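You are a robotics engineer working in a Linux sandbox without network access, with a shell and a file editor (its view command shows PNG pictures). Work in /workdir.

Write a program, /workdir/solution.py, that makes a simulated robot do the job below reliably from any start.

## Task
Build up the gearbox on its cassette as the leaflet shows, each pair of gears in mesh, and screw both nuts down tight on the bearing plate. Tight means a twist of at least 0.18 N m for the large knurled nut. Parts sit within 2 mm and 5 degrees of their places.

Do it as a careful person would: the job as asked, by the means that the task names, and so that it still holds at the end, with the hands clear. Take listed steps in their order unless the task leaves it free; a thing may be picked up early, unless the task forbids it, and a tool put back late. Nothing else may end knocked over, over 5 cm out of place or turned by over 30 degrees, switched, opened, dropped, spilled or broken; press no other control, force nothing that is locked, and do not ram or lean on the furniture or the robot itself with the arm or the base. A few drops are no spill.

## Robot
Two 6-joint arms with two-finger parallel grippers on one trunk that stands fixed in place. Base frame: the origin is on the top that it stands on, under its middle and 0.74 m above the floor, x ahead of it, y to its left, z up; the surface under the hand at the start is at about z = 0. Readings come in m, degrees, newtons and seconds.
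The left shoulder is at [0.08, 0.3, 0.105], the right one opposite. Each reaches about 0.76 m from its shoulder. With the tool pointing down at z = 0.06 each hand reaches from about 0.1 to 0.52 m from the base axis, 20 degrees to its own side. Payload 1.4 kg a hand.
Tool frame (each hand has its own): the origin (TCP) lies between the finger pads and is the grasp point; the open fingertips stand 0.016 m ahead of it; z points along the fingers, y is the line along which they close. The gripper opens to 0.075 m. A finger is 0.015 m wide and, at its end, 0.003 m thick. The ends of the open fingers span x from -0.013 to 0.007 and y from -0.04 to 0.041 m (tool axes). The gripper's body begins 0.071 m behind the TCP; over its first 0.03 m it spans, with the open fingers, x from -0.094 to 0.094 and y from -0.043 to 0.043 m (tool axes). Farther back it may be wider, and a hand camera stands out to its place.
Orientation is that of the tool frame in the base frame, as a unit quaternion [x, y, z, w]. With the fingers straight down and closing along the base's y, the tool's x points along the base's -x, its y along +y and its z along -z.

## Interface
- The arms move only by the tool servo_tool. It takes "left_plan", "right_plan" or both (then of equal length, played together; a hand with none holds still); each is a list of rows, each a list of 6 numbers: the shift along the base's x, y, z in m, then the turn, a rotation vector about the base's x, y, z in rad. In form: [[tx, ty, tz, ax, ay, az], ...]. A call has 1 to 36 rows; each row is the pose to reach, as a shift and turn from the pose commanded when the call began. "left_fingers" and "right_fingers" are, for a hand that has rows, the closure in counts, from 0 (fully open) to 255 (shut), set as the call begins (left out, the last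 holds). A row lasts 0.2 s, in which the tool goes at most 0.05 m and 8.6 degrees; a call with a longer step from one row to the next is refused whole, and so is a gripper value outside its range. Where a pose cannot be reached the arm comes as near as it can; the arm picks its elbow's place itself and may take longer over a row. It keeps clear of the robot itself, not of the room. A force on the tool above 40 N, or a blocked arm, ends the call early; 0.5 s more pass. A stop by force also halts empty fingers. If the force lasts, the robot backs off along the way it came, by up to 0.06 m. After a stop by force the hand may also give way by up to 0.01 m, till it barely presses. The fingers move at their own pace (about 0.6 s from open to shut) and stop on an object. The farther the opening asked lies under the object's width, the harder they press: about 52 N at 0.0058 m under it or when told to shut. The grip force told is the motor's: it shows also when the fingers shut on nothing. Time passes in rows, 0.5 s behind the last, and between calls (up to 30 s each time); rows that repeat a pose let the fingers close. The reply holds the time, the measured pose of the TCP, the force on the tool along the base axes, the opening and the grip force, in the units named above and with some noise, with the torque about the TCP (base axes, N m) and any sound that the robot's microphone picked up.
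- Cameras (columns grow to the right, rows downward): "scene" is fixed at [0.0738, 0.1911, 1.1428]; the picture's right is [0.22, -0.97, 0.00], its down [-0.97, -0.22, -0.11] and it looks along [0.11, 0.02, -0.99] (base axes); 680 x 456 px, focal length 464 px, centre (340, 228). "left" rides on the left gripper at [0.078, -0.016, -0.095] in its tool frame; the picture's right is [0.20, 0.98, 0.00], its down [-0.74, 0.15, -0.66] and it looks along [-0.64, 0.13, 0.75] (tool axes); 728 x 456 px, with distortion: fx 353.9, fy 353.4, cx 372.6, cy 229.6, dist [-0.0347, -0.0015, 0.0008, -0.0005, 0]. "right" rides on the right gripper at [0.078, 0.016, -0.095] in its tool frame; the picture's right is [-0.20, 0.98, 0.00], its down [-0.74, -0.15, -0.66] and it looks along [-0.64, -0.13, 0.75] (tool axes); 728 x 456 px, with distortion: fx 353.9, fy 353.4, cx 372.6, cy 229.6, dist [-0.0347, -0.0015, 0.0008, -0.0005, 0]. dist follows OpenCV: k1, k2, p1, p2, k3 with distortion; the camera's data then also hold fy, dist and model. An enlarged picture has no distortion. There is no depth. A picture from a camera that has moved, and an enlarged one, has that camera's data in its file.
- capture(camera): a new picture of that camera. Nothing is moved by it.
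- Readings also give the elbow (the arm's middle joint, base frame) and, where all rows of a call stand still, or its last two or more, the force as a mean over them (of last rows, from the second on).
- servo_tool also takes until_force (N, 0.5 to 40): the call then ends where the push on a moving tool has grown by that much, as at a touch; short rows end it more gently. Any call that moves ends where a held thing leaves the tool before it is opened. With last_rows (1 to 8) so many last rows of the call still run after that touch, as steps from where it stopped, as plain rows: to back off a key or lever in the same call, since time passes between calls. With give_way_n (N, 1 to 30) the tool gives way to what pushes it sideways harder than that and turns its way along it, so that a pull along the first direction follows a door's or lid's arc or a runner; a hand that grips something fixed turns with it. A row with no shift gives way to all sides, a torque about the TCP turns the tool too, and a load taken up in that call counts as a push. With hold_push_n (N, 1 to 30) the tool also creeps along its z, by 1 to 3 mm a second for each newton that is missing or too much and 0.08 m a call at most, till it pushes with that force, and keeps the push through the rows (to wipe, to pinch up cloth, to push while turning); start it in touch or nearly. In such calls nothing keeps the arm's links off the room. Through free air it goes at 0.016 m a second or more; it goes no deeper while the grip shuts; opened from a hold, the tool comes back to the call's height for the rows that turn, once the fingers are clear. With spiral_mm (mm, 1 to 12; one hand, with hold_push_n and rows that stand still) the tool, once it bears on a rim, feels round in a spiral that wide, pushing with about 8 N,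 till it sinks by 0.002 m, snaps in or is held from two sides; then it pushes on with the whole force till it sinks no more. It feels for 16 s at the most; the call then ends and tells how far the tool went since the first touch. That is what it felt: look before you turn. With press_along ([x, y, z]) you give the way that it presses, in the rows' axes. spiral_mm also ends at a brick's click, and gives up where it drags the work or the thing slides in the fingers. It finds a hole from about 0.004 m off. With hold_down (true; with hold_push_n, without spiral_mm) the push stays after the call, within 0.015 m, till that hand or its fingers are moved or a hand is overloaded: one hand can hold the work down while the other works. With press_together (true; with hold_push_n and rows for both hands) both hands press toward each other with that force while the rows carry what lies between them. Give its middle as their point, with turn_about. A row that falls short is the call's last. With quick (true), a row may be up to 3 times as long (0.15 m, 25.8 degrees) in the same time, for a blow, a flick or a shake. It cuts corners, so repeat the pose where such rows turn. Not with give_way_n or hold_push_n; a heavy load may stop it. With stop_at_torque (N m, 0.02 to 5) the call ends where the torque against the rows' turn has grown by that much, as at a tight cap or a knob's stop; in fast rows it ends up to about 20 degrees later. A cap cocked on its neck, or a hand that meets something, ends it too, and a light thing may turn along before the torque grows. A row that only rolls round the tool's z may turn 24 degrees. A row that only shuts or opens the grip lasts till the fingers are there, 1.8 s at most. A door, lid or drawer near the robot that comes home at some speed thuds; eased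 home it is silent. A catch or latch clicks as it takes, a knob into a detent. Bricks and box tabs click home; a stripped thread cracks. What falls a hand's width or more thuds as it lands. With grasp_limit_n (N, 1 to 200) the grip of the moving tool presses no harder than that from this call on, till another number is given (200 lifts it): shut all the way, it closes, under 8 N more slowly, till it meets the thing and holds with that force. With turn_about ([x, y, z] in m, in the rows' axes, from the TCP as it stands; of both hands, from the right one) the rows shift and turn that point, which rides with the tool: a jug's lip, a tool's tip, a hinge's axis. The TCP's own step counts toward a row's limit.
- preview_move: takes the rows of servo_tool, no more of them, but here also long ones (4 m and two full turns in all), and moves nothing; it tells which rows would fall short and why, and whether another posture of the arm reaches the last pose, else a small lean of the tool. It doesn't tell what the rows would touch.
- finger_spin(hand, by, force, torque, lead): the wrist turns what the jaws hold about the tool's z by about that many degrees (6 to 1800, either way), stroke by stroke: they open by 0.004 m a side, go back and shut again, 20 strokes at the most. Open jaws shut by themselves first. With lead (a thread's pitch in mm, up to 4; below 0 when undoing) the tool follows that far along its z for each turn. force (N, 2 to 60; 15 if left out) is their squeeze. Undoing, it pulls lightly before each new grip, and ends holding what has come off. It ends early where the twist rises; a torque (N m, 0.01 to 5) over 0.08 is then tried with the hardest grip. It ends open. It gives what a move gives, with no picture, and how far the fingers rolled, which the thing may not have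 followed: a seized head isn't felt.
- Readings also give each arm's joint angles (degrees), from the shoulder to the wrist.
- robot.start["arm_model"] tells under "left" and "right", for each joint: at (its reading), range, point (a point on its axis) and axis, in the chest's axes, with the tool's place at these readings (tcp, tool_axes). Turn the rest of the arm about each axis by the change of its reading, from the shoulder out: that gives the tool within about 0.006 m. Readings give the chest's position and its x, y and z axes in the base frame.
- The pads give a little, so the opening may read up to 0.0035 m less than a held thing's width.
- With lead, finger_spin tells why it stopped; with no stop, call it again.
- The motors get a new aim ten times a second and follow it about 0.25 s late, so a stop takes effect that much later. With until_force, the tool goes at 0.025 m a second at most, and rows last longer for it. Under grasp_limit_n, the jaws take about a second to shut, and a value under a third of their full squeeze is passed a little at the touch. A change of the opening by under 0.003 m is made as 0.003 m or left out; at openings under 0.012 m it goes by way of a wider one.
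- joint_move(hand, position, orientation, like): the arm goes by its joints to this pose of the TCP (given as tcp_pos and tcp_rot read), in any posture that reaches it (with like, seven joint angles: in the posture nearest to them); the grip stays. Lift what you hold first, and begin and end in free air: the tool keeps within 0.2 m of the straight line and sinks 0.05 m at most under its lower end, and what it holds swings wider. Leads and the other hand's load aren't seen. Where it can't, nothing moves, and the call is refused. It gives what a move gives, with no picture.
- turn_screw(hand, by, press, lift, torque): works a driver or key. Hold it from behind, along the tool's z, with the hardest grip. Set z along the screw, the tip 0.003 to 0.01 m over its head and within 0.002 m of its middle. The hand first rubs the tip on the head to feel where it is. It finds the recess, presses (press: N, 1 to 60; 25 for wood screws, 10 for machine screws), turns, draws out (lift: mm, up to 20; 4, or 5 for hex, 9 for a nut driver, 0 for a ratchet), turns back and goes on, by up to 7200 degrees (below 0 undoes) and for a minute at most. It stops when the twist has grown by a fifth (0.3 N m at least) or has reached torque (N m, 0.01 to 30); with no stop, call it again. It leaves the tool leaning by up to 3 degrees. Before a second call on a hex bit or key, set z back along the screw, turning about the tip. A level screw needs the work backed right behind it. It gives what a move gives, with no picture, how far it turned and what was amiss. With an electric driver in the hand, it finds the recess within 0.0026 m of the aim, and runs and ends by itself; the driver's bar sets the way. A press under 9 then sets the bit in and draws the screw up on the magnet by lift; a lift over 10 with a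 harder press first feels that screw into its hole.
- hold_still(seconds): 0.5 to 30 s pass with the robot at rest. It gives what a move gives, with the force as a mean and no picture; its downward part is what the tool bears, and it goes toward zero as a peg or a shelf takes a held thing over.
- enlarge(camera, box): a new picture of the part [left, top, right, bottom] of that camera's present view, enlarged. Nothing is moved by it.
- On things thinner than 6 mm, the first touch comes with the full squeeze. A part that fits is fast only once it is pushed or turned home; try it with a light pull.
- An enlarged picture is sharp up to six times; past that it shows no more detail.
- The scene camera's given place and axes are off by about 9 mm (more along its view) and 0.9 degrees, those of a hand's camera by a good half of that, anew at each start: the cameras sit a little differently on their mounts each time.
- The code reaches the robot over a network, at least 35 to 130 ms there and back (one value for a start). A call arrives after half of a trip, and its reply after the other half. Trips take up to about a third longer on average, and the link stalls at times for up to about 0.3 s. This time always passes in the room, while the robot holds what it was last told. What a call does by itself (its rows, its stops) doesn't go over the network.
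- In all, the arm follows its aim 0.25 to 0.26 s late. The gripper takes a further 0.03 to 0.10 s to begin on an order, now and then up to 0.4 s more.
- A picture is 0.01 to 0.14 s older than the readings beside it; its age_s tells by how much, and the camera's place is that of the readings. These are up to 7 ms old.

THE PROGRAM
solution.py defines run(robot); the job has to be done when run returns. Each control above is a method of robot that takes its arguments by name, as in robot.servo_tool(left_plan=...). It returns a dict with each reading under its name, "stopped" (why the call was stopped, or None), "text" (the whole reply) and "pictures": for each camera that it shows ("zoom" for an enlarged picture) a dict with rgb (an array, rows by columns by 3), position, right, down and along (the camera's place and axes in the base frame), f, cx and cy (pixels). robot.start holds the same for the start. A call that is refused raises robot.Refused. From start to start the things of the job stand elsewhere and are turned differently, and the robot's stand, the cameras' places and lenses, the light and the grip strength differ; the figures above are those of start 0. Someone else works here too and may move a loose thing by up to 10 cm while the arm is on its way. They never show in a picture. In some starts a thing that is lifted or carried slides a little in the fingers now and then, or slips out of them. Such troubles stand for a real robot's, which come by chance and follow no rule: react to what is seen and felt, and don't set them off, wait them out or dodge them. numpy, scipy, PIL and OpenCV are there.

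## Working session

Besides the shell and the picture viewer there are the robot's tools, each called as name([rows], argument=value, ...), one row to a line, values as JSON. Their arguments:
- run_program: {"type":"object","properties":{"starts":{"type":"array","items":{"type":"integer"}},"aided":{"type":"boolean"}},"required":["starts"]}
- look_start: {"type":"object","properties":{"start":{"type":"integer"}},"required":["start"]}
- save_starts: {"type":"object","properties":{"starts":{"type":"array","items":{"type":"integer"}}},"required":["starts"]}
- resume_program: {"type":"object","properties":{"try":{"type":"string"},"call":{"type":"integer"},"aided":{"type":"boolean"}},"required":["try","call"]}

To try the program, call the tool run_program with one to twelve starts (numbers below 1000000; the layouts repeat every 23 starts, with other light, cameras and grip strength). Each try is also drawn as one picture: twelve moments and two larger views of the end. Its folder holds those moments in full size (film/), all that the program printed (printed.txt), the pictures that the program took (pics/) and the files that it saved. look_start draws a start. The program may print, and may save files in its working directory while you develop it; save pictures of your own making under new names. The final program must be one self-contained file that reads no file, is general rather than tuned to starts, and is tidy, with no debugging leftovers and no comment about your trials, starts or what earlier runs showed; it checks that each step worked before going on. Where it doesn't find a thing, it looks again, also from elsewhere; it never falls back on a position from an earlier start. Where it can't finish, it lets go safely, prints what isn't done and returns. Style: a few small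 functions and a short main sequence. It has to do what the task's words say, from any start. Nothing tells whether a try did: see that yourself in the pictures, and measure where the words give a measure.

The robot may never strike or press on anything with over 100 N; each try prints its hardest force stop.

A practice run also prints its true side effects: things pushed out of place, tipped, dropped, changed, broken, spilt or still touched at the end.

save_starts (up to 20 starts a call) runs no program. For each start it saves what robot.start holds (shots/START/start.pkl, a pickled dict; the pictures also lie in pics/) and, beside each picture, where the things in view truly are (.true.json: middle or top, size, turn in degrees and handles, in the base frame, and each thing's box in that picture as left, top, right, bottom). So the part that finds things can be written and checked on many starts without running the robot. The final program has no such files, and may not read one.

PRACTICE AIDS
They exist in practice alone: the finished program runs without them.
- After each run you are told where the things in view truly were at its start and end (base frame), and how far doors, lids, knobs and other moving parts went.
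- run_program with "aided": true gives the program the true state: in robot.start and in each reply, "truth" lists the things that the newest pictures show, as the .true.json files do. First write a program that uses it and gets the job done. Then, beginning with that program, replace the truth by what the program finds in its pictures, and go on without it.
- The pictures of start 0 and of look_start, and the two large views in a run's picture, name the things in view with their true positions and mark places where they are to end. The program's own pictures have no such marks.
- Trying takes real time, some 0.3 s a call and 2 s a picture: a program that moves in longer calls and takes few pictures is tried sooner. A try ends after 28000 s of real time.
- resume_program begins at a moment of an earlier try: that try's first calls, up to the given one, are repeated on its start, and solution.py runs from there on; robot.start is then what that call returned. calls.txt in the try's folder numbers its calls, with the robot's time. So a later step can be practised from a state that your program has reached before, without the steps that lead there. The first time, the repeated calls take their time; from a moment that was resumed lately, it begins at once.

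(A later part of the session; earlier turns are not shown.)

```bash
cd /workdir; ls src dev; wc -l src/*; cat build.py; cat src/a_geom.py
```

```text
dev:
Ts.pkl
Ts2.pkl
base0.py
bundle.py
c1.py
cal7.pkl
h.py
ident.pkl
ident2.pkl
m1.py
m10.py
m11.py
m12.py
m13.py
m2.py
m3.py
m4.py
m4b.py
m5.py
m6.py
m7.py
m8.py
m9.py
p1.py
p2.py
p3.py
q1.py
q2.py
q3.py
q4.py
q5.py
q6.py
q7.py
q8.py
q9.py
r1.py
s1.py
s2.py
s3.py
t1.py
t2.py
t3.py
t4.py
t5.py
truths.pkl
vis0.py
vis1.py

src:
a_geom.py
b_vision.py
c_parts.py
d_arm.py
e_plan.py
f_bench.py
g_find.py
t_1.py
t_2.py
t_3.py
t_4.py
t_5.py
t_6.py
t_common.py
x_dev.py
   97 src/a_geom.py
  225 src/b_vision.py
   85 src/c_parts.py
  144 src/d_arm.py
  137 src/e_plan.py
  189 src/f_bench.py
  121 src/g_find.py
   21 src/t_1.py
   26 src/t_2.py
   36 src/t_3.py
   28 src/t_4.py
   16 src/t_5.py
   14 src/t_6.py
   50 src/t_common.py
   32 src/x_dev.py
 1221 total
import sys,re
def build(files,dev=True,out='/workdir/solution.py'):
    s=''
    for f in files:
        for l in open('/workdir/src/'+f):
            if re.match(r'from [a-z]_\w+ import \*',l): continue
            if not dev and l.rstrip().endswith('# DEV'): continue
            s+=l
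    s=re.sub(r'\n{4,}','\n\n\n',s)
    open(out,'w').write(s)
if __name__=='__main__':
    import glob,os
    core=sorted(os.path.basename(f) for f in glob.glob('/workdir/src/[a-m]_*.py'))
    if sys.argv[1:]==['final']: build(core,False)
    else: build(core+['x_dev.py']+sys.argv[1:])
import cv2
import numpy as np
from numpy.linalg import inv, norm
from scipy.optimize import least_squares
from scipy.spatial.transform import Rotation

MM, DEG = 1e-3, np.pi / 180


# ---------------------------------------------------------------- poses

def rot(v):
    return cv2.Rodrigues(np.array(v, float))[0]


def rotvec(R):
    return Rotation.from_matrix(R).as_rotvec()


def pose(R=np.eye(3), p=(0, 0, 0)):
    T = np.eye(4)
    T[:3, :3], T[:3, 3] = R, p
    return T


def flat(x, y, z=0, yaw=0):
    return pose(rot([0, 0, yaw]), (x, y, z))


def apply(T, P):
    return P @ T[:3, :3].T + T[:3, 3]


def delta(A, B):
    """Shift and turn that lead from pose B to pose A."""
    return np.r_[A[:3, 3] - B[:3, 3], rotvec(A[:3, :3] @ B[:3, :3].T)]


def nudge(T, d):
    return pose(rot(d[3:]) @ T[:3, :3], T[:3, 3] + d[:3])


def raised(T, h):
    return flat(0, 0, h) @ T


def yaw_of(T):
    return np.arctan2(T[1, 0], T[0, 0])


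def line(A, B, step=.02, turn=.1):
    d = delta(B, A)
    n = int(np.ceil(max(norm(d[:3]) / step, norm(d[3:]) / turn, 1)))
    return [nudge(A, d * i / n) for i in range(1, n + 1)]


# ---------------------------------------------------------------- kinematics
# Joints: base yaw, shoulder, elbow, wrist pitch, wrist tilt, roll.

UPPER, FORE, WRIST, CRANK = .264, .2522, .074, 13.75 * DEG
TCP = np.array([.044, 0, .1663])
LOW = np.array([-140, -88, 28, -88, -88, -118]) * DEG
HIGH = np.array([140, 118, 175, 88, 88, 118]) * DEG


def forward(side, q):
    elbow, pitch = q[1] + q[2] - CRANK, q[1] + q[2] + q[3]
    r = .02 + UPPER * np.sin(q[1]) + FORE * np.sin(elbow) + WRIST * np.sin(pitch)
    z = .105 + UPPER * np.cos(q[1]) + FORE * np.cos(elbow) + WRIST * np.cos(pitch)
    R = rot([0, 0, q[0]]) @ rot([0, pitch, 0]) @ rot([q[4], 0, 0]) @ rot([0, 0, q[5]])
    return pose(R, R @ TCP + [.06 + r * np.cos(q[0]), .3 * side + r * np.sin(q[0]), z])


def inverse(side, T):
    """Joint angles for a tool pose; out of reach they break the elbow's limit."""
    w = T[:3, 3] - T[:3, :3] @ TCP - [.06, .3 * side, .105]
    yaw = np.arctan2(w[1], w[0])
    M = rot([0, 0, -yaw]) @ T[:3, :3]
    pitch = np.arctan2(M[0, 2], M[2, 2]) % (2 * np.pi)
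    r, z = np.hypot(w[0], w[1]) - .02 - WRIST * np.sin(pitch), w[2] - WRIST * np.cos(pitch)
    bend = np.arccos(np.clip((r * r + z * z - UPPER ** 2 - FORE ** 2) / (2 * UPPER * FORE), -1, 1))
    shoulder = np.arctan2(r, z) - np.arctan2(FORE * np.sin(bend), UPPER + FORE * np.cos(bend))
    return np.array([yaw, shoulder, bend + CRANK, pitch - shoulder - bend - CRANK,
                     -np.arcsin(M[1, 2]), np.arctan2(M[1, 0], M[1, 1])])


def slack(q):
    """The angle that is left to the nearest joint limit."""
    return min((q - LOW).min(), (HIGH - q).min())


def weight_torques(q):
    """Rough torque of the arm's own weight on each joint, N m."""
    pitch = q[1] + q[2] + q[3]
    hand = .05 * np.cos(q[4]) * np.sin(pitch) + WRIST * np.sin(pitch)
    fore = 13 * hand + 22 * FORE * np.sin(q[1] + q[2] - CRANK)
    return np.array([0, fore + 34 * UPPER * np.sin(q[1]), fore, 13 * hand, .65 * np.cos(pitch) * -np.sin(q[4]), 0])
```

```bash
cd /workdir; cat src/b_vision.py src/c_parts.py
```

```text
from a_geom import *


# ---------------------------------------------------------------- shapes

def outline(x0, x1, y0, y1, z):
    return [(x0, y0, z), (x1, y0, z), (x1, y1, z), (x0, y1, z), (x0, y0, z)]


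def circle(x, y, r, z, count):
    a = np.arange(count) * 2 * np.pi / count
    return np.c_[x + r * np.cos(a), y + r * np.sin(a), z + 0 * a]


class Shape:
    """A thing's solid, its visible edges and its colours, given in mm.

    rods: upright cylinders (x, y, r, z0, z1); cores: the same, without a sharp outline;
    boxes: (x0, x1, y0, y1, z0, z1); rings: level circles (x, y, r, z); paths: polylines;
    marks: circles, each with its colour; rests: the poses in which it can lie on the table.
    """

    def __init__(self, rods=(), cores=(), boxes=(), rings=(), paths=(), step=1.2, marks=(), rests=(np.eye(4),)):
        self.rods = np.reshape(rods, (-1, 5)) * MM
        self.round = np.reshape([*rods, *cores], (-1, 5)) * MM
        self.boxes = np.reshape(boxes, (-1, 6)) * MM
        self.marks, self.rests = [(circle(*ring, 16) * MM, colour) for ring, colour in marks], rests
        points, tangents = [np.zeros((0, 3))], [np.zeros((0, 3))]
        for ring in rings:
            points.append(circle(*ring, int(2 * np.pi * ring[2] / step) + 8))
            tangents.append(np.cross([0, 0, 1], circle(0, 0, 1, 0, len(points[-1]))))
        for path in paths:
            for p, d in zip(path, np.diff(path, axis=0)):
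                t = np.linspace(.04, .96, int(norm(d) / step / 1.5) + 2)[:, None]
                points.append(p + t * d)
                tangents.append(0 * t + d / norm(d))
        self.points, self.tangents = np.vstack(points) * MM, np.vstack(tangents)

    def joined(self, other, shift):
        """This shape together with another one that is shifted."""
        both, (x, y, z) = Shape(), shift
        moves = dict(rods=[x, y, 0, z, z], round=[x, y, 0, z, z], boxes=[x, x, y, y, z, z], points=shift, tangents=0)
        for name, move in moves.items():
            setattr(both, name, np.vstack([getattr(self, name), getattr(other, name) + move]))
        return both

    def edges(self, eye):
        """Edge points and their directions, with the rods' outlines as seen from eye."""
        points, tangents = [self.points], [self.tangents]
        for x, y, r, z0, z1 in self.rods:
            toward = np.arctan2(eye[1] - y, eye[0] - x)
            spread = np.arccos(min(1, r / np.hypot(eye[0] - x, eye[1] - y)))
            z = np.arange(z0 + MM, z1 - MM / 2, 2 * MM)
            for a in (toward - spread, toward + spread):
                points.append(np.c_[x + r * np.cos(a) + 0 * z, y + r * np.sin(a) + 0 * z, z])
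                tangents.append(np.tile([0, 0, 1.], (len(z), 1)))
        return np.vstack(points), np.vstack(tangents)

    def hides(self, P, eye, grow=-.3 * MM):
        """Which of the points P the solid hides from eye."""
        d, hidden = eye - P + 1e-9, np.zeros(len(P), bool)
        for x, y, r, z0, z1 in self.round:
            o = P[:, :2] - [x, y]
            a, b = (d[:, :2] ** 2).sum(1), (o * d[:, :2]).sum(1)
            root = np.sqrt(np.maximum(b * b - a * ((o * o).sum(1) - (r + grow) ** 2), 0))
            t = np.sort([(z0 - grow - P[:, 2]) / d[:, 2], (z1 + grow - P[:, 2]) / d[:, 2]], 0)
            hidden |= np.maximum((-b - root) / a, t[0]).clip(0) < np.minimum((root - b) / a, t[1]).clip(None, 1)
        for box in self.boxes:
            t = np.sort([(box[::2] - grow - P) / d, (box[1::2] + grow - P) / d], 0)
            hidden |= t[0].max(1).clip(0) < t[1].min(1).clip(None, 1)
        return hidden

    def distance(self, P):
        """Distance of each point from the solid, zero inside."""
        near = np.full(len(P), np.inf)
        for x, y, r, z0, z1 in self.round:
            side = np.hypot(P[:, 0] - x, P[:, 1] - y) - r
            near = np.minimum(near, np.hypot(side.clip(0), np.maximum(z0 - P[:, 2], P[:, 2] - z1).clip(0)))
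        for box in self.boxes:
            near = np.minimum(near, norm(np.maximum(box[::2] - P, P - box[1::2]).clip(0), axis=1))
        return near

    def pieces(self):
        """Points spread over the surface of each cylinder and box."""
        for x, y, r, z0, z1 in self.round:
            yield np.vstack([circle(x, y, r, z, 12) for z in np.linspace(z0, z1, int((z1 - z0) / .02) + 2)])
        for box in self.boxes:
            axes = [np.linspace(lo, hi, int((hi - lo) / .015) + 2) for lo, hi in box.reshape(3, 2)]
            yield np.stack(np.meshgrid(*axes), -1).reshape(-1, 3)

    def hull(self):
        return np.vstack(list(self.pieces()))

    def middle(self):
        return (self.hull().min(0) + self.hull().max(0)) / 2

    def size(self):
        return np.ptp(self.hull(), axis=0)


FINGER = np.array([(-18, 0, 0), (-6, 0, 16), (5, 0, 16), (5, 2.9, 16), (5.3, 7.6, -11.2), (5.2, 15.6, -30)])
FINGER_BACK = np.array([(-80, 0, -60), (5, 0, -60), (5, 28, -60), (-80, 10, -60)])
PALM = np.array([(x, y, z) for x in (-94, 6) for y in (-48, 48) for z in (-53, -90)])


def both_fingers(points, width):
    return [(points + [0, width / MM / 2, 0]) * [1, side, 1] for side in (1, -1)]


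# ---------------------------------------------------------------- pictures

class Picture:
    """An undistorted picture, the camera's pose, and the things that stand in the view."""

    def __init__(self, data):
        self.rgb, self.f, self.centre = data['rgb'], data['f'], np.array([data['cx'], data['cy']])
        self.pose = pose(np.c_[data['right'], data['down'], data['along']], data['position'])
        self.soft = cv2.GaussianBlur(np.sqrt(self.rgb.astype(np.float32) + 10), (0, 0), 1)
        self.free = np.pad(np.ones(np.subtract(self.rgb.shape[:2], 8), np.uint8), 4)
        self.screens, self.known_slopes = [], {}

    def pixels(self, P):
        X = apply(inv(self.pose), P)
        return self.f * X[..., :2] / X[..., 2:].clip(.005) + self.centre

    def on_plane(self, u, z):
        """The points at height z that the pixels u show."""
        rays = np.c_[(u - self.centre) / self.f, np.ones(len(u))] @ self.pose[:3, :3].T
        return self.pose[:3, 3] + rays * (z - self.pose[2, 3]) / rays[:, 2:].clip(None, -.01)

    def slopes(self, blur):
        if blur not in self.known_slopes:
            soft = cv2.GaussianBlur(self.soft, (0, 0), blur)
            self.known_slopes[blur] = [cv2.Sobel(soft, -1, *axis) / 8 for axis in ((1, 0), (0, 1))]
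        return self.known_slopes[blur]

    def blank(self, P, rim=7):
        """Leave out the part of the picture that the convex hull of P covers."""
        P = P[apply(inv(self.pose), P)[:, 2] > .01]
        if len(P):
            hull = cv2.convexHull(self.pixels(P).astype(np.int32))
            cv2.fillConvexPoly(self.free, hull, 0)
            cv2.polylines(self.free, [hull], True, 0, rim)

    def sees(self, P):
        seen = sample(self.free, self.pixels(P)[None])[0] > 0
        for shape, W in self.screens:
            seen &= ~shape.hides(apply(inv(W), P), (inv(W) @ self.pose)[:3, 3], .5 * MM)
        return seen

    def edges(self, shape, W, all_over=False):
        """A shape's visible edge points at pose W, their pixels and their normals there."""
        eye = (inv(W) @ self.pose)[:3, 3]
        P, D = shape.edges(eye)
        keep = ~shape.hides(P, eye) & (all_over or self.sees(apply(W, P)))
        P, D = apply(W, P[keep]), D[keep] @ W[:3, :3].T
        u = self.pixels(P)
        t = self.pixels(P + 1e-4 * D) - u
        return P, u, t[:, ::-1] * [-1, 1] / (norm(t, axis=1)[:, None] + 1e-12)

    def match(self, u, normal, blur):
        """For each pixel, the way along its normal to the likeliest edge, and how likely that is."""
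        reach = int(2.5 * blur) + 3
        k = np.arange(-reach, reach + 1)
        U, along = u[:, None] + k[:, None] * normal[:, None], 1.5 * normal[:, None, ::-1] * [1, -1]
        colour = sum(sample(self.soft, U + i * along) for i in (-1, 0, 1)) / 3
        g = norm(colour[:, 2:] - colour[:, :-2], axis=2)
        a, b, c = g[:, :-2], g[:, 1:-1], g[:, 2:]
        way = k[2:-2] + ((a - c) / (2 * (a - 2 * b + c) - 1e-9)).clip(-.5, .5)
        weight = ((b >= a) & (b > c)) * b * b / (b * b + .25) * np.exp(-way ** 2 / (2 * blur ** 2))
        best = np.arange(len(u)), weight.argmax(1)
        return way[best], weight[best]


def sample(image, u):
    u = u.astype(np.float32)
    return cv2.remap(image, u[..., 0], u[..., 1], cv2.INTER_LINEAR)


def fit(pictures, shape, guess, spread, blurs=(5, 3.5, 2.5, 1.7, 1.2, 1.2)):
    """Move a shape till its edges lie on those in the pictures.

    spread tells how far off guess may be (6 figures, or a covariance). Gives the pose,
    the information that the pictures hold on it, and the share of edges that were found.
    """
    prior = inv(spread if np.ndim(spread) == 2 else np.diag(np.square(spread)))
    W = guess
    for blur in np.repeat(blurs, 2):
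        info, pull, weights = np.zeros((6, 6)), np.zeros(6), []
        for picture in pictures:
            P, u, normal = picture.edges(shape, W)
            if len(P) < 10:
                continue
            way, weight = picture.match(u, normal, blur)
            X = apply(inv(picture.pose), P)
            G = np.c_[normal, -(normal * X[:, :2]).sum(1) / X[:, 2]] * picture.f / X[:, 2:] @ picture.pose[:3, :3].T
            J = np.c_[G, np.cross(P - W[:3, 3], G)]
            info += J.T * weight @ J / (10 * blur ** 2)
            pull += J.T * weight @ way / (10 * blur ** 2)
            weights += list(weight)
        W = nudge(W, np.linalg.solve(info + prior, pull - prior @ delta(W, guess)))
    return W, info, sum(weights) / (len(weights) + 10)


def slide(pictures, shape, poses, moves, step=.001):
    """The pose that best lines the shape up with the pictures' edges, among the poses shifted by each of moves."""
    scores = np.zeros((len(poses), len(moves)))
    for picture in pictures:
        for W, score in zip(poses, scores):
            P, _, normal = picture.edges(shape, W, all_over=True)
            P, normal = P[::len(P) // 120 + 1], normal[::len(P) // 120 + 1]
            blur = max(1, .7 * step * picture.f / norm(W[:3, 3] - picture.pose[:3, 3]))
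            U = picture.pixels(P + moves[:, None])
            gx, gy = (sample(image, U) for image in picture.slopes(round(blur)))
            across = norm(gx * normal[:, :1] + gy * normal[:, 1:], axis=2)
            along = norm(gx * normal[:, 1:] - gy * normal[:, :1], axis=2)
            score += (sample(picture.free, U) * (across - along) / (across + along + .4 / blur)).mean(1)
    best_pose, best_move = np.unravel_index(scores.argmax(), scores.shape)
    return flat(*moves[best_move]) @ poses[best_pose]


def lattice(reach, step):
    """Shifts on a grid; reach gives its half size along x, y and z."""
    axes = [np.arange(-r, r + step / 2, step) for r in reach]
    return np.stack(np.meshgrid(*axes), -1).reshape(-1, 3)
from b_vision import *


# ---------------------------------------------------------------- the things of the job (mm)
# The cassette's frame lies on the table between the seats, with x toward the green post.

SEAT = {'input': -23, 'output': 23}
POSTS, POST_TOP, STUD_TOP, PITCH = (-66, 74), 107, 126.5, 1.25
BASE_TOP, SEAT_FLOOR, BAR_TOP, SHAFT_FOOT, SHAFT_TOP = 9, 18, 23.5, 8.7, 118

# Colours as logarithms against the table's: red over green, blue over green, brightness.
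COLOUR = dict(white=(-.15, .28, .3), yellow=(0, -.85, .35), red=(.85, .23, -.65), blue=(-.55, .9, -.25),
              green=(-1, -.25, .1), orange=(.55, 0, -.35), brass=(0, -.4, 0), dark=(0, .1, -.9), wood=(0, -.05, -.1))


def on_its_side(foot_height, slope):
    return pose(rot([0, (90 + slope) * DEG, 0]), (-.0545, 0, foot_height * MM))


CASSETTE = Shape(
    rods=[rod for x in POSTS for rod in ((x, 0, 8.9, BAR_TOP, POST_TOP), (x, 0, 3.85, POST_TOP, 125))],
    boxes=[(-92, 100, -50, 50, 2.4, BASE_TOP), (-79, 87, -26, 26, BASE_TOP, BAR_TOP)],
    rings=[(x, 0, r, z) for x in POSTS for r, z in ((8.9, BAR_TOP), (8.9, POST_TOP), (2.9, STUD_TOP))]
    + [(x, 0, 17.2, BAR_TOP) for x in SEAT.values()] + [(x, y, 7.2, 9.5) for x in (-80, 88) for y in (-39, 39)],
    paths=[outline(-92, 100, -50, 50, 2.4), outline(-80.3, 88.3, -27.2, 27.2, BASE_TOP),
           outline(-79, 87, -26, 26, BAR_TOP)],
    step=1.6)
BEARING = Shape(
    rods=[(0, 0, 16, 0, 9.6)], rings=[(0, 0, 15.9, 9.5), (0, 0, 13.27, 10), (0, 0, 8.5, 10), (0, 0, 5.9, 10)],
    step=.7, marks=[((0, 0, 11, 10), 'orange')])
INPUT_SHAFT = Shape(
    rods=[(0, 0, 5.9, 1.5, 19), (0, 0, 11.1, 31, 40.5), (0, 0, 7.4, 40.5, 96.3), (0, 0, 5.9, 96.3, 107.5)],
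    cores=[(0, 0, 15, 19, 29)],
    rings=[(0, 0, r, z) for r, z in ((5.9, 1.5), (11.1, 35), (11.1, 40.5), (7.4, 40.5), (7.4, 96.3), (5.9, 97.8), (4.4, 109))],
    marks=[((0, 0, 7.4, 70), 'dark'), ((0, 0, 11.1, 38), 'white')], rests=[flat(0, 0, .003), on_its_side(18.4, 6.7)])
OUTPUT_SHAFT = Shape(
    rods=[(0, 0, 10.7, 19, 22), (0, 0, 8.4, 22, 96.4), (0, 0, 5.9, 96.4, 107.5)], cores=[(0, 0, 5.9, 0, 19)],
    rings=[(0, 0, r, z) for r, z in ((10.7, 19), (10.7, 22), (8.4, 22), (8.4, 96.4), (5.9, 97.8), (4.4, 109))],
    marks=[((0, 0, 8.4, 70), 'wood')], rests=[flat(0, 0, .005), on_its_side(11.4, 1.8)])
PLATE = Shape(
    boxes=[(-80, 88, -20, 20, 0, 12)],
    rings=[(x, 0, r, 12) for x in SEAT.values() for r in (6.1, 9.4)] + [(x, 0, 4.3, 12) for x in POSTS],
    paths=[outline(-80, 88, -20, 20, 12)] + [[(x, -20, 12), (x, 20, 12)] for x in (44, 56)],
    marks=[((50, 0, 4, 12), 'green')])
NUT = Shape(
    rods=[(0, 0, 11.7, 2, 15)], cores=[(0, 0, 13, 0, 2)], rings=[(0, 0, 11.7, 15), (0, 0, 4.5, 15), (0, 0, 13, 0)],
    step=.7, marks=[((0, 0, 8, 15), 'brass')])
BLOCK = Shape(boxes=[(-52, 52, -22, 22, 0, 24)], paths=[outline(-52, 52, -22, 22, z) for z in (0, 24)],
              marks=[((0, 0, 10, 24), 'wood')])
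LEAFLET = Shape(boxes=[(-220, 220, -4, 8, 0, 330)], step=4,
                paths=[[(-210, 0, 250), (-210, 0, 0), (210, 0, 0), (210, 0, 250)]])
LEANING = pose(rot([-.62, 0, 0]))  # as a leaflet stands
STAND = Shape(cores=[(0, 0, 50, 0, 1200)] + [(60, y, *size) for y in (-300, 300) for size in ((40, 0, 60), (70, 60, 140))],
              boxes=[(20, 96, y - 102, y + 102, 0, 20) for y in (-300, 300)])
TABLE = Shape(boxes=[(-2000, 2000, -2000, 2000, -500, 0)])


def gear_shape(teeth, hub, bore, colour):
    return Shape(rods=[(0, 0, hub, 9, 18.6)], cores=[(0, 0, teeth + 2, 0, 9)], step=.7,
                 rings=[(0, 0, teeth - 2.5, 9), (0, 0, hub, 18.5), (0, 0, bore, 19)], marks=[((0, 0, hub - 2.5, 19), colour)])


class Part:
    """A part: its shape, how wide and how low the fingers take it, and its place on the cassette."""

    def __init__(self, name, shape, width, tip, x, z, entry):
        self.name, self.shape, self.width, self.tip = name, shape, width * MM, tip * MM
        self.place = flat(x * MM, 0, z * MM)
        self.entry = (entry - z) * MM  # height above its place at which it first meets the assembly
        self.short = max(0, BAR_TOP + .5 - z - tip) * MM  # the fingertips stop it this far above its place
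        self.pose = None


def parts_in_order():
    parts = [Part('bearing', BEARING, 32, 3.5, x, SEAT_FLOOR, BAR_TOP) for x in SEAT.values()]
    parts += [Part('input shaft', INPUT_SHAFT, 15, 76, SEAT['input'], SHAFT_FOOT, 28),
              Part('output shaft', OUTPUT_SHAFT, 17, 76, SEAT['output'], SHAFT_FOOT, 28)]
    for colour, pinion, z in (('white', 13, 30.5), ('yellow', 17, 49.5), ('red', 21, 68.5), ('blue', 24, 87.5)):
        parts.append(Part(colour + ' output gear', gear_shape(46 - pinion, 14.2, 8.95, colour), 28.4, 11,
                          SEAT['output'], z, SHAFT_TOP))
        if colour != 'white':
            parts.append(Part(colour + ' input gear', gear_shape(pinion, 12.65, 7.95, colour), 25.3, 11,
                              SEAT['input'], z, SHAFT_TOP))
    parts.append(Part('plate', PLATE, 40, 2.5, 0, POST_TOP, STUD_TOP))
    return parts + [Part('nut', NUT, 23.4, 4, x, POST_TOP + 12, STUD_TOP) for x in POSTS]
```

```bash
cd /workdir; cat src/d_arm.py src/e_plan.py
```

```text
from c_parts import *


# ---------------------------------------------------------------- the arm

FINGER_BALLS = [(3.5, 14.5, 1.5), (-4.5, 14.5, 1.5), (3, 7, 2.2), (-11, 7, 2), (2, -2, 3), (-18, -2, 2.5), (1, -11, 4),
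                (-12, -11, 4), (-26, -11, 3), (-1, -20, 6), (-17, -20, 5), (-34, -20, 3), (-3, -30, 8), (-22, -30, 7),
                (-43, -30, 4), (-5, -40, 10), (-28, -40, 9), (-54, -40, 5), (-6, -55, 13), (-30, -55, 13),
                (-55, -57, 12), (-80, -59, 11)]
HAND_BALLS = ([(x, y, -68, 10) for x in np.linspace(-84, -4, 7) for y in np.linspace(-33, 33, 6)]
              + [(-44, 0, z, 36) for z in (-105, -135, -165)] + [(x, 0, -105, 16) for x in (10, 40)])
TIPS, HAND = 8, 2 * len(FINGER_BALLS)  # where the fingertips and the fingers end in Arm.balls
DRAG = np.array([.16, .42, .24, .24, .26, .24]) * DEG  # how far friction holds each joint behind its command


class Setback(Exception):
    """A step did not work; it may be tried again."""


class Arm:
    """One arm. Poses are true poses of the fingers, by the arm's calibration."""

    SPREAD = np.r_[[.04] * 6, [.008] * 6, .002, .002, .002, .006, .006, .006, .008, .008, .004, .015, .015, .01]

    def __init__(self, robot, name):
        self.robot, self.name, self.side = robot, name, 1 if name == 'left' else -1
        self.errors = np.zeros(24)  # joint offsets, joint sag, the hand's pose, the stand's pose
        self.sightings = []  # of the cassette: posture, its pose in the camera's frame, weights
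        self.load = None  # the held part and its pose in the tool frame
        self.read(robot.start)
        self.aim, self.goal, self.lead, self.trim = self.reading, self.q, np.zeros(6), np.zeros(6)
        self.given_mount = self.mount = inv(self.reading) @ Picture(robot.start['pictures'][name]).pose

    def read(self, reply):
        turn = Rotation.from_quat(reply[self.name + '_tcp_rot']).as_matrix()
        self.reading = pose(turn, reply[self.name + '_tcp_pos'])
        self.q = inverse(self.side, self.reading)
        self.width, self.force = reply[self.name + '_grip_width'], np.array(reply[self.name + '_ft_force'])
        self.reply = reply
        return reply

    def tool(self, q=None, errors=None):
        q, e = self.q if q is None else q, self.errors if errors is None else errors
        bent = q + e[:6] + e[6:12] * weight_torques(q)
        return nudge(np.eye(4), e[18:]) @ forward(self.side, bent) @ nudge(np.eye(4), e[12:18])

    def joints(self, T):
        e = self.errors
        bent = inverse(self.side, inv(nudge(np.eye(4), e[18:])) @ T @ inv(nudge(np.eye(4), e[12:18])))
        q = bent - e[:6]
        for _ in range(2):
            q = bent - e[:6] - e[6:12] * weight_torques(q)
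        return q

    def play(self, postures, opening=None, **options):
        """Run through joint postures, each joint led by its friction; gives the reason for a stop, or None."""
        if opening is not None:
            options[self.name + '_fingers'] = int(np.clip(255 * (1 - opening / .075), 0, 255))
        poses = []
        for q in postures:
            moving = abs(q - self.goal) > .06 * DEG
            self.lead = np.where(moving, np.sign(q - self.goal) * DRAG, self.lead)
            self.goal = np.where(moving, q, self.goal)
            poses.append(forward(self.side, q + self.lead + self.trim))
        for i in range(0, len(poses), 36):
            rows = [delta(T, self.aim).tolist() for T in poses[i:i + 36]]
            reply = self.read(self.robot.servo_tool(**{self.name + '_plan': rows}, **options))
            self.aim = poses[i:i + 36][-1]
            trace(self, options)  # DEV
            if 'out of reach' in reply['text']:
                self.relax()
                raise Setback('the %s arm could not reach' % self.name)
            if reply['stopped'] or 'hold_push_n' in options:
                self.relax()
                return reply['stopped']

    def relax(self):
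        """Command the pose that the hand has got to."""
        self.aim, self.goal, self.lead, self.trim = self.reading, self.q, np.zeros(6), np.zeros(6)
        self.read(self.robot.joint_move(hand=self.name, position=self.aim[:3, 3].tolist(),
                                        orientation=Rotation.from_matrix(self.aim[:3, :3]).as_quat().tolist(),
                                        like=list(self.reply[self.name + '_joint angles'])))
        trace(self, 'relax')  # DEV

    def follow(self, poses, opening=None, **options):
        return self.play([self.joints(T) for T in poses], opening, **options)

    def go(self, T, step=.012, **options):
        return self.follow(line(self.tool(self.goal), T, step), **options)

    def wait(self, rows=2, opening=None):
        return self.play([self.goal] * rows, opening)

    def settle(self, T, heights=(.008, .004)):
        """Come down to T in small steps, trimming the command by what each step misses."""
        for h in (*heights, 0, 0, 0):
            X = raised(T, h)
            if self.follow(line(self.tool(self.goal), X, .006) + [X]):
                raise Setback('the %s hand met something' % self.name)
            miss = delta(self.tool(), X)
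            log('   miss', mmdeg(miss))  # DEV
            if h == 0 and norm(miss[:2]) < .0009 and abs(miss[2]) < .0012:
                break
            self.trim = (self.trim + .8 * (self.goal - self.q)).clip(-DEG, DEG)
        return miss

    def look(self, at=None, size=0, screens=()):
        """A picture from the hand's camera: all of its view, or a field of that size round a point."""
        box, T = [0, 0, 728, 456], self.tool()
        if at is not None:
            X = apply(inv(T @ self.mount), at)
            half = np.clip(177 * size / X[2], 38, 228) * np.array([1.596, 1])
            middle = np.clip(354 * X[:2] / X[2] + [372.6, 229.6], half, [728, 456] - half)
            box = [int(v) for v in (*(middle - half), *(middle + half))]
        picture = Picture(self.robot.enlarge(camera=self.name, box=box)['pictures']['zoom'])
        picture.pose, picture.screens = T @ self.mount, list(screens)
        for finger in both_fingers(np.vstack([FINGER, FINGER_BACK]), self.width):
            for piece in (finger[:5], finger[[0, 4, 5, 6, 7, 8, 9]], PALM):
                picture.blank(apply(T, piece * MM))
        keep(self, picture, at, size)  # DEV
        return picture

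    def find_mount(self):
        """Measure how the camera sits on the hand, from the outline of the fingers."""
        picture = Picture(self.robot.enlarge(camera=self.name, box=[0, 0, 728, 456])['pictures']['zoom'])
        keep(self, picture, None, 0)  # DEV
        picture.pose, fingers = self.given_mount, Shape(paths=both_fingers(FINGER, self.width), step=.4)
        moves = lattice((.016, .016, .008), .001) * [1, 1, 2] @ picture.pose[:3, :3].T
        W = slide([picture], fingers, [np.eye(4)], moves)
        W, _, score = fit([picture], fingers, W, [.01] * 3 + [.008] * 3, (3, 2, 1.5, 1, 1))
        log('mount', self.name, round(score, 2), mmdeg(delta(W, np.eye(4)))); show('mount', picture, (fingers, W))  # DEV
        self.mount = inv(W) @ self.given_mount if score > .5 else self.given_mount

    def balls(self, q, opening):
        """Fingertips, fingers, hand and arm as balls (x, y, z, r), in that order."""
        T = self.tool(q)
        wrist = T @ pose(rot([0, 0, -q[5]]) @ rot([-q[4], 0, 0]), -TCP)
        fingers = [(x, side * (opening / MM / 2 + r), z, r) for x, z, r in FINGER_BALLS for side in (1, -1)]
        hand = np.array(fingers + HAND_BALLS + [(78, -16 * self.side, -103, 24)]) * MM
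        motor = np.array([(-40, 0, 0, 40), (-72, 0, 0, 42), (0, 0, -74, 45)]) * MM
        elbow = apply(flat(.06, .3 * self.side, .105, q[0]), UPPER * np.array([np.sin(q[1]), 0, np.cos(q[1])]))
        links = np.linspace(apply(wrist, motor[2, :3]), elbow, 5)[1:]
        return np.c_[np.vstack([apply(T, hand[:, :3]), apply(wrist, motor[:, :3]), links]),
                     np.r_[hand[:, 3], motor[:, 3], [.05] * 4]]
from d_arm import *


# ---------------------------------------------------------------- planning

LEANS = np.array([0, 10, -10, 20, -20, 30, 40, 50]) * DEG
FLAT_LEANS = np.array([-45, -50, -55, -60, 55, 60, 65, 70, 75]) * DEG  # for a shaft that lies on its side
OPEN_BY, RELEASE_BY, MESH_TWIST = .018, .006, 8 * DEG


def cheapest(options):
    return min(options, key=lambda option: option[0])


def gaps(balls, things):
    """Each ball's distance from the nearest of the things."""
    P = balls[..., :3].reshape(-1, 3)
    near = np.min([shape.distance(apply(inv(W), P)) for shape, W in things], axis=0)
    return near.reshape(balls.shape[:-1]) - balls[..., 3]


def folded(arm, q):
    """Whether the wrist comes too near the base's axis, or the hand's camera too near the upper arm."""
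    T = inv(flat(.06, .3 * arm.side, .105, q[0])) @ forward(arm.side, q)
    camera = (inv(pose(rot([0, q[1], 0]), (.02, 0, 0))) @ T @ arm.given_mount)[:3, 3]
    return apply(T, -TCP)[0] < .04 or norm(camera - [0, 0, np.clip(camera[2], 0, UPPER)]) < .07


def spun(W, yaw):
    return W @ flat(0, 0, 0, yaw)


def grasp(part, lean, yaw=0):
    """The tool's pose in the part's frame, with the fingertips at the part's grip height."""
    R = rot([0, 0, yaw]) @ rot([0, np.pi - lean, 0])
    pad = np.array([-.5, 0, 12]) * MM
    under = .004 * np.cos(lean) + .0055 * abs(np.sin(lean))
    return pose(R, [part.shape.middle()[0], 0, part.tip + under] - R @ pad)


def free_yaws(shape, W):
    """The turns about its own axis under which a part at W is as good to grasp."""
    return [0] if len(shape.boxes) else [0, np.pi] if W[2, 2] < .9 else np.arange(0, 360, 8) * DEG


class Stop:
    """Where the hand comes straight down to, with a part or for it, and the room that it needs there."""

    def __init__(self, part, W, opening, placed=False):
        clear = part.shape.size()[2] * W[2, 2] - part.tip + .012
        self.pose, self.opening, self.placed = W, part.width + opening, placed
        self.lift = max(.035, clear, (part.entry + .012) * placed)
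        self.swing = [-MESH_TWIST, MESH_TWIST] * (placed and 'gear' in part.name)
        self.yaws = free_yaws(part.shape, W)


def best_yaw(arm, part, stop, G, things):
    """The cheapest turn of a part at a stop under which the arm can reach the grasp G: (cost, yaw)."""
    ranked, best = [], (np.inf, None)
    for yaw in stop.yaws:
        postures = [arm.joints(raised(spun(stop.pose, yaw) @ G, h)) for h in (0, stop.lift)]
        room = min(map(slack, postures))
        if room > 2.5 * DEG and not any(folded(arm, q) for q in postures):
            ranked.append((.3 * abs(postures[0][5]) + max(0, 1 - room / (12 * DEG)), yaw, postures))
    for cost, yaw, postures in sorted(ranked, key=lambda entry: entry[0]):
        if cost > best[0]:
            break
        swung = [arm.joints(spun(stop.pose, yaw + turn) @ G) for turn in stop.swing]
        sweep = np.linspace(*(arm.balls(q, stop.opening) for q in postures), int(stop.lift / .012) + 2)
        free = gaps(np.array([*sweep, *(arm.balls(q, part.width) for q in swung)]), things)
        own = gaps(sweep[0, HAND:], [(part.shape, stop.pose)]).min()
        tips, gap = free[:, :TIPS].min(), min(free[:, TIPS:].min(), own)
        if tips > -.001 and gap > .002 and all(slack(q) > DEG for q in swung):
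            best = min(best, (cost + 3 * max(0, 1 - gap / .012) ** 2 + max(0, 1 - tips / .005), yaw))
    return best


def plan_carry(arm, part, start, end, things, leans=LEANS):
    """How the arm best takes a part from one stop to another: (cost, grasp, the part's yaw at the start)."""
    best = (np.inf, None, None)
    for lean in leans if start.pose[2, 2] > .9 else FLAT_LEANS:
        for G in [grasp(part, lean, yaw) for yaw in (0, np.pi)[:1 + len(part.shape.boxes)]]:
            cost = (lean / (25 * DEG)) ** 2 * (start.pose[2, 2] > .9)
            if cost < best[0]:
                take, yaw = best_yaw(arm, part, start, G, things)
                if cost + take < best[0]:
                    best = cheapest([best, (cost + take + best_yaw(arm, part, end, G, things)[0], G, yaw)])
    return best


def plan_stroke(arm, nut, W, things):
    """The widest clockwise stroke that the arm can give a nut at W: (cost, lean, first yaw, angle)."""
    options = [(np.inf, None, None, None)]
    for lean in LEANS:
        postures = [arm.joints(W @ grasp(nut, lean, yaw)) for yaw in np.arange(60) * 6 * DEG]
        good = [slack(q) > 4 * DEG and not folded(arm, q) and gaps(arm.balls(q, .04), things)[TIPS:].min() > .003
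                for q in postures]
        for first in range(60):
            steps = next((n for n in range(26) if not good[first - n]), 26) - 1
            if steps > 5:
                rolls = postures[first][5] + postures[first - steps][5]
                options.append((25 / steps + (lean / (40 * DEG)) ** 2 + .02 * abs(rolls), lean, first * 6 * DEG, steps * 6 * DEG))
    return cheapest(options)


def joint_line(side, a, b):
    """Postures from a to b, near enough to each other for one row each."""
    probe = [forward(side, q) for q in np.linspace(a, b, 9)]
    steps = np.array([delta(B, A) for A, B in zip(probe, probe[1:])])
    rows = 8 * max(norm(steps[:, :3], axis=1).max() / .032, norm(steps[:, 3:], axis=1).max() / .115)
    return list(np.linspace(a, b, int(rows) + 2)[1:])


def route(arm, goal, things):
    """Postures that lead to the goal posture, with arm, hand and load clear of the things."""
    hull = apply(arm.load[1], arm.load[0].shape.hull()) if arm.load else np.zeros((0, 3))

    def survey(postures):
        balls = np.array([np.vstack([arm.balls(q, arm.width), np.c_[apply(arm.tool(q), hull), hull[:, 0] * 0 + MM]])
                          for q in postures])
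        return balls[:, 0, :3], gaps(balls, things).min(1)

    start, dice = arm.goal, np.random.default_rng(0)
    ends = list(zip(*survey([start, goal])))
    for attempt in range(150):
        stops = [start, goal]
        if attempt:
            ups = stops + min(1, attempt / 20) * dice.uniform([-.15, -.7, -.5, -.5, -.2, -.3], [.15, 0, .3, .2, .2, .3], (2, 6))
            stops = [start, *np.clip(ups, LOW + 2 * DEG, HIGH - 2 * DEG), goal]
        path = np.array([q for a, b in zip(stops, stops[1:]) for q in joint_line(arm.side, a, b)])
        spots, free = survey([*path, *(path + [start, *path[:-1]]) / 2])
        wanted = .03 - .018 * attempt / 150
        for end, gap in ends:
            wanted = np.minimum(wanted, gap - .3 * abs(gap) + .15 * norm(spots - end, axis=1))
        if (free >= wanted).all() and not any(folded(arm, q) for q in path[1:]):
            return list(path)
    raise Setback('no free way for the %s arm' % arm.name)
```

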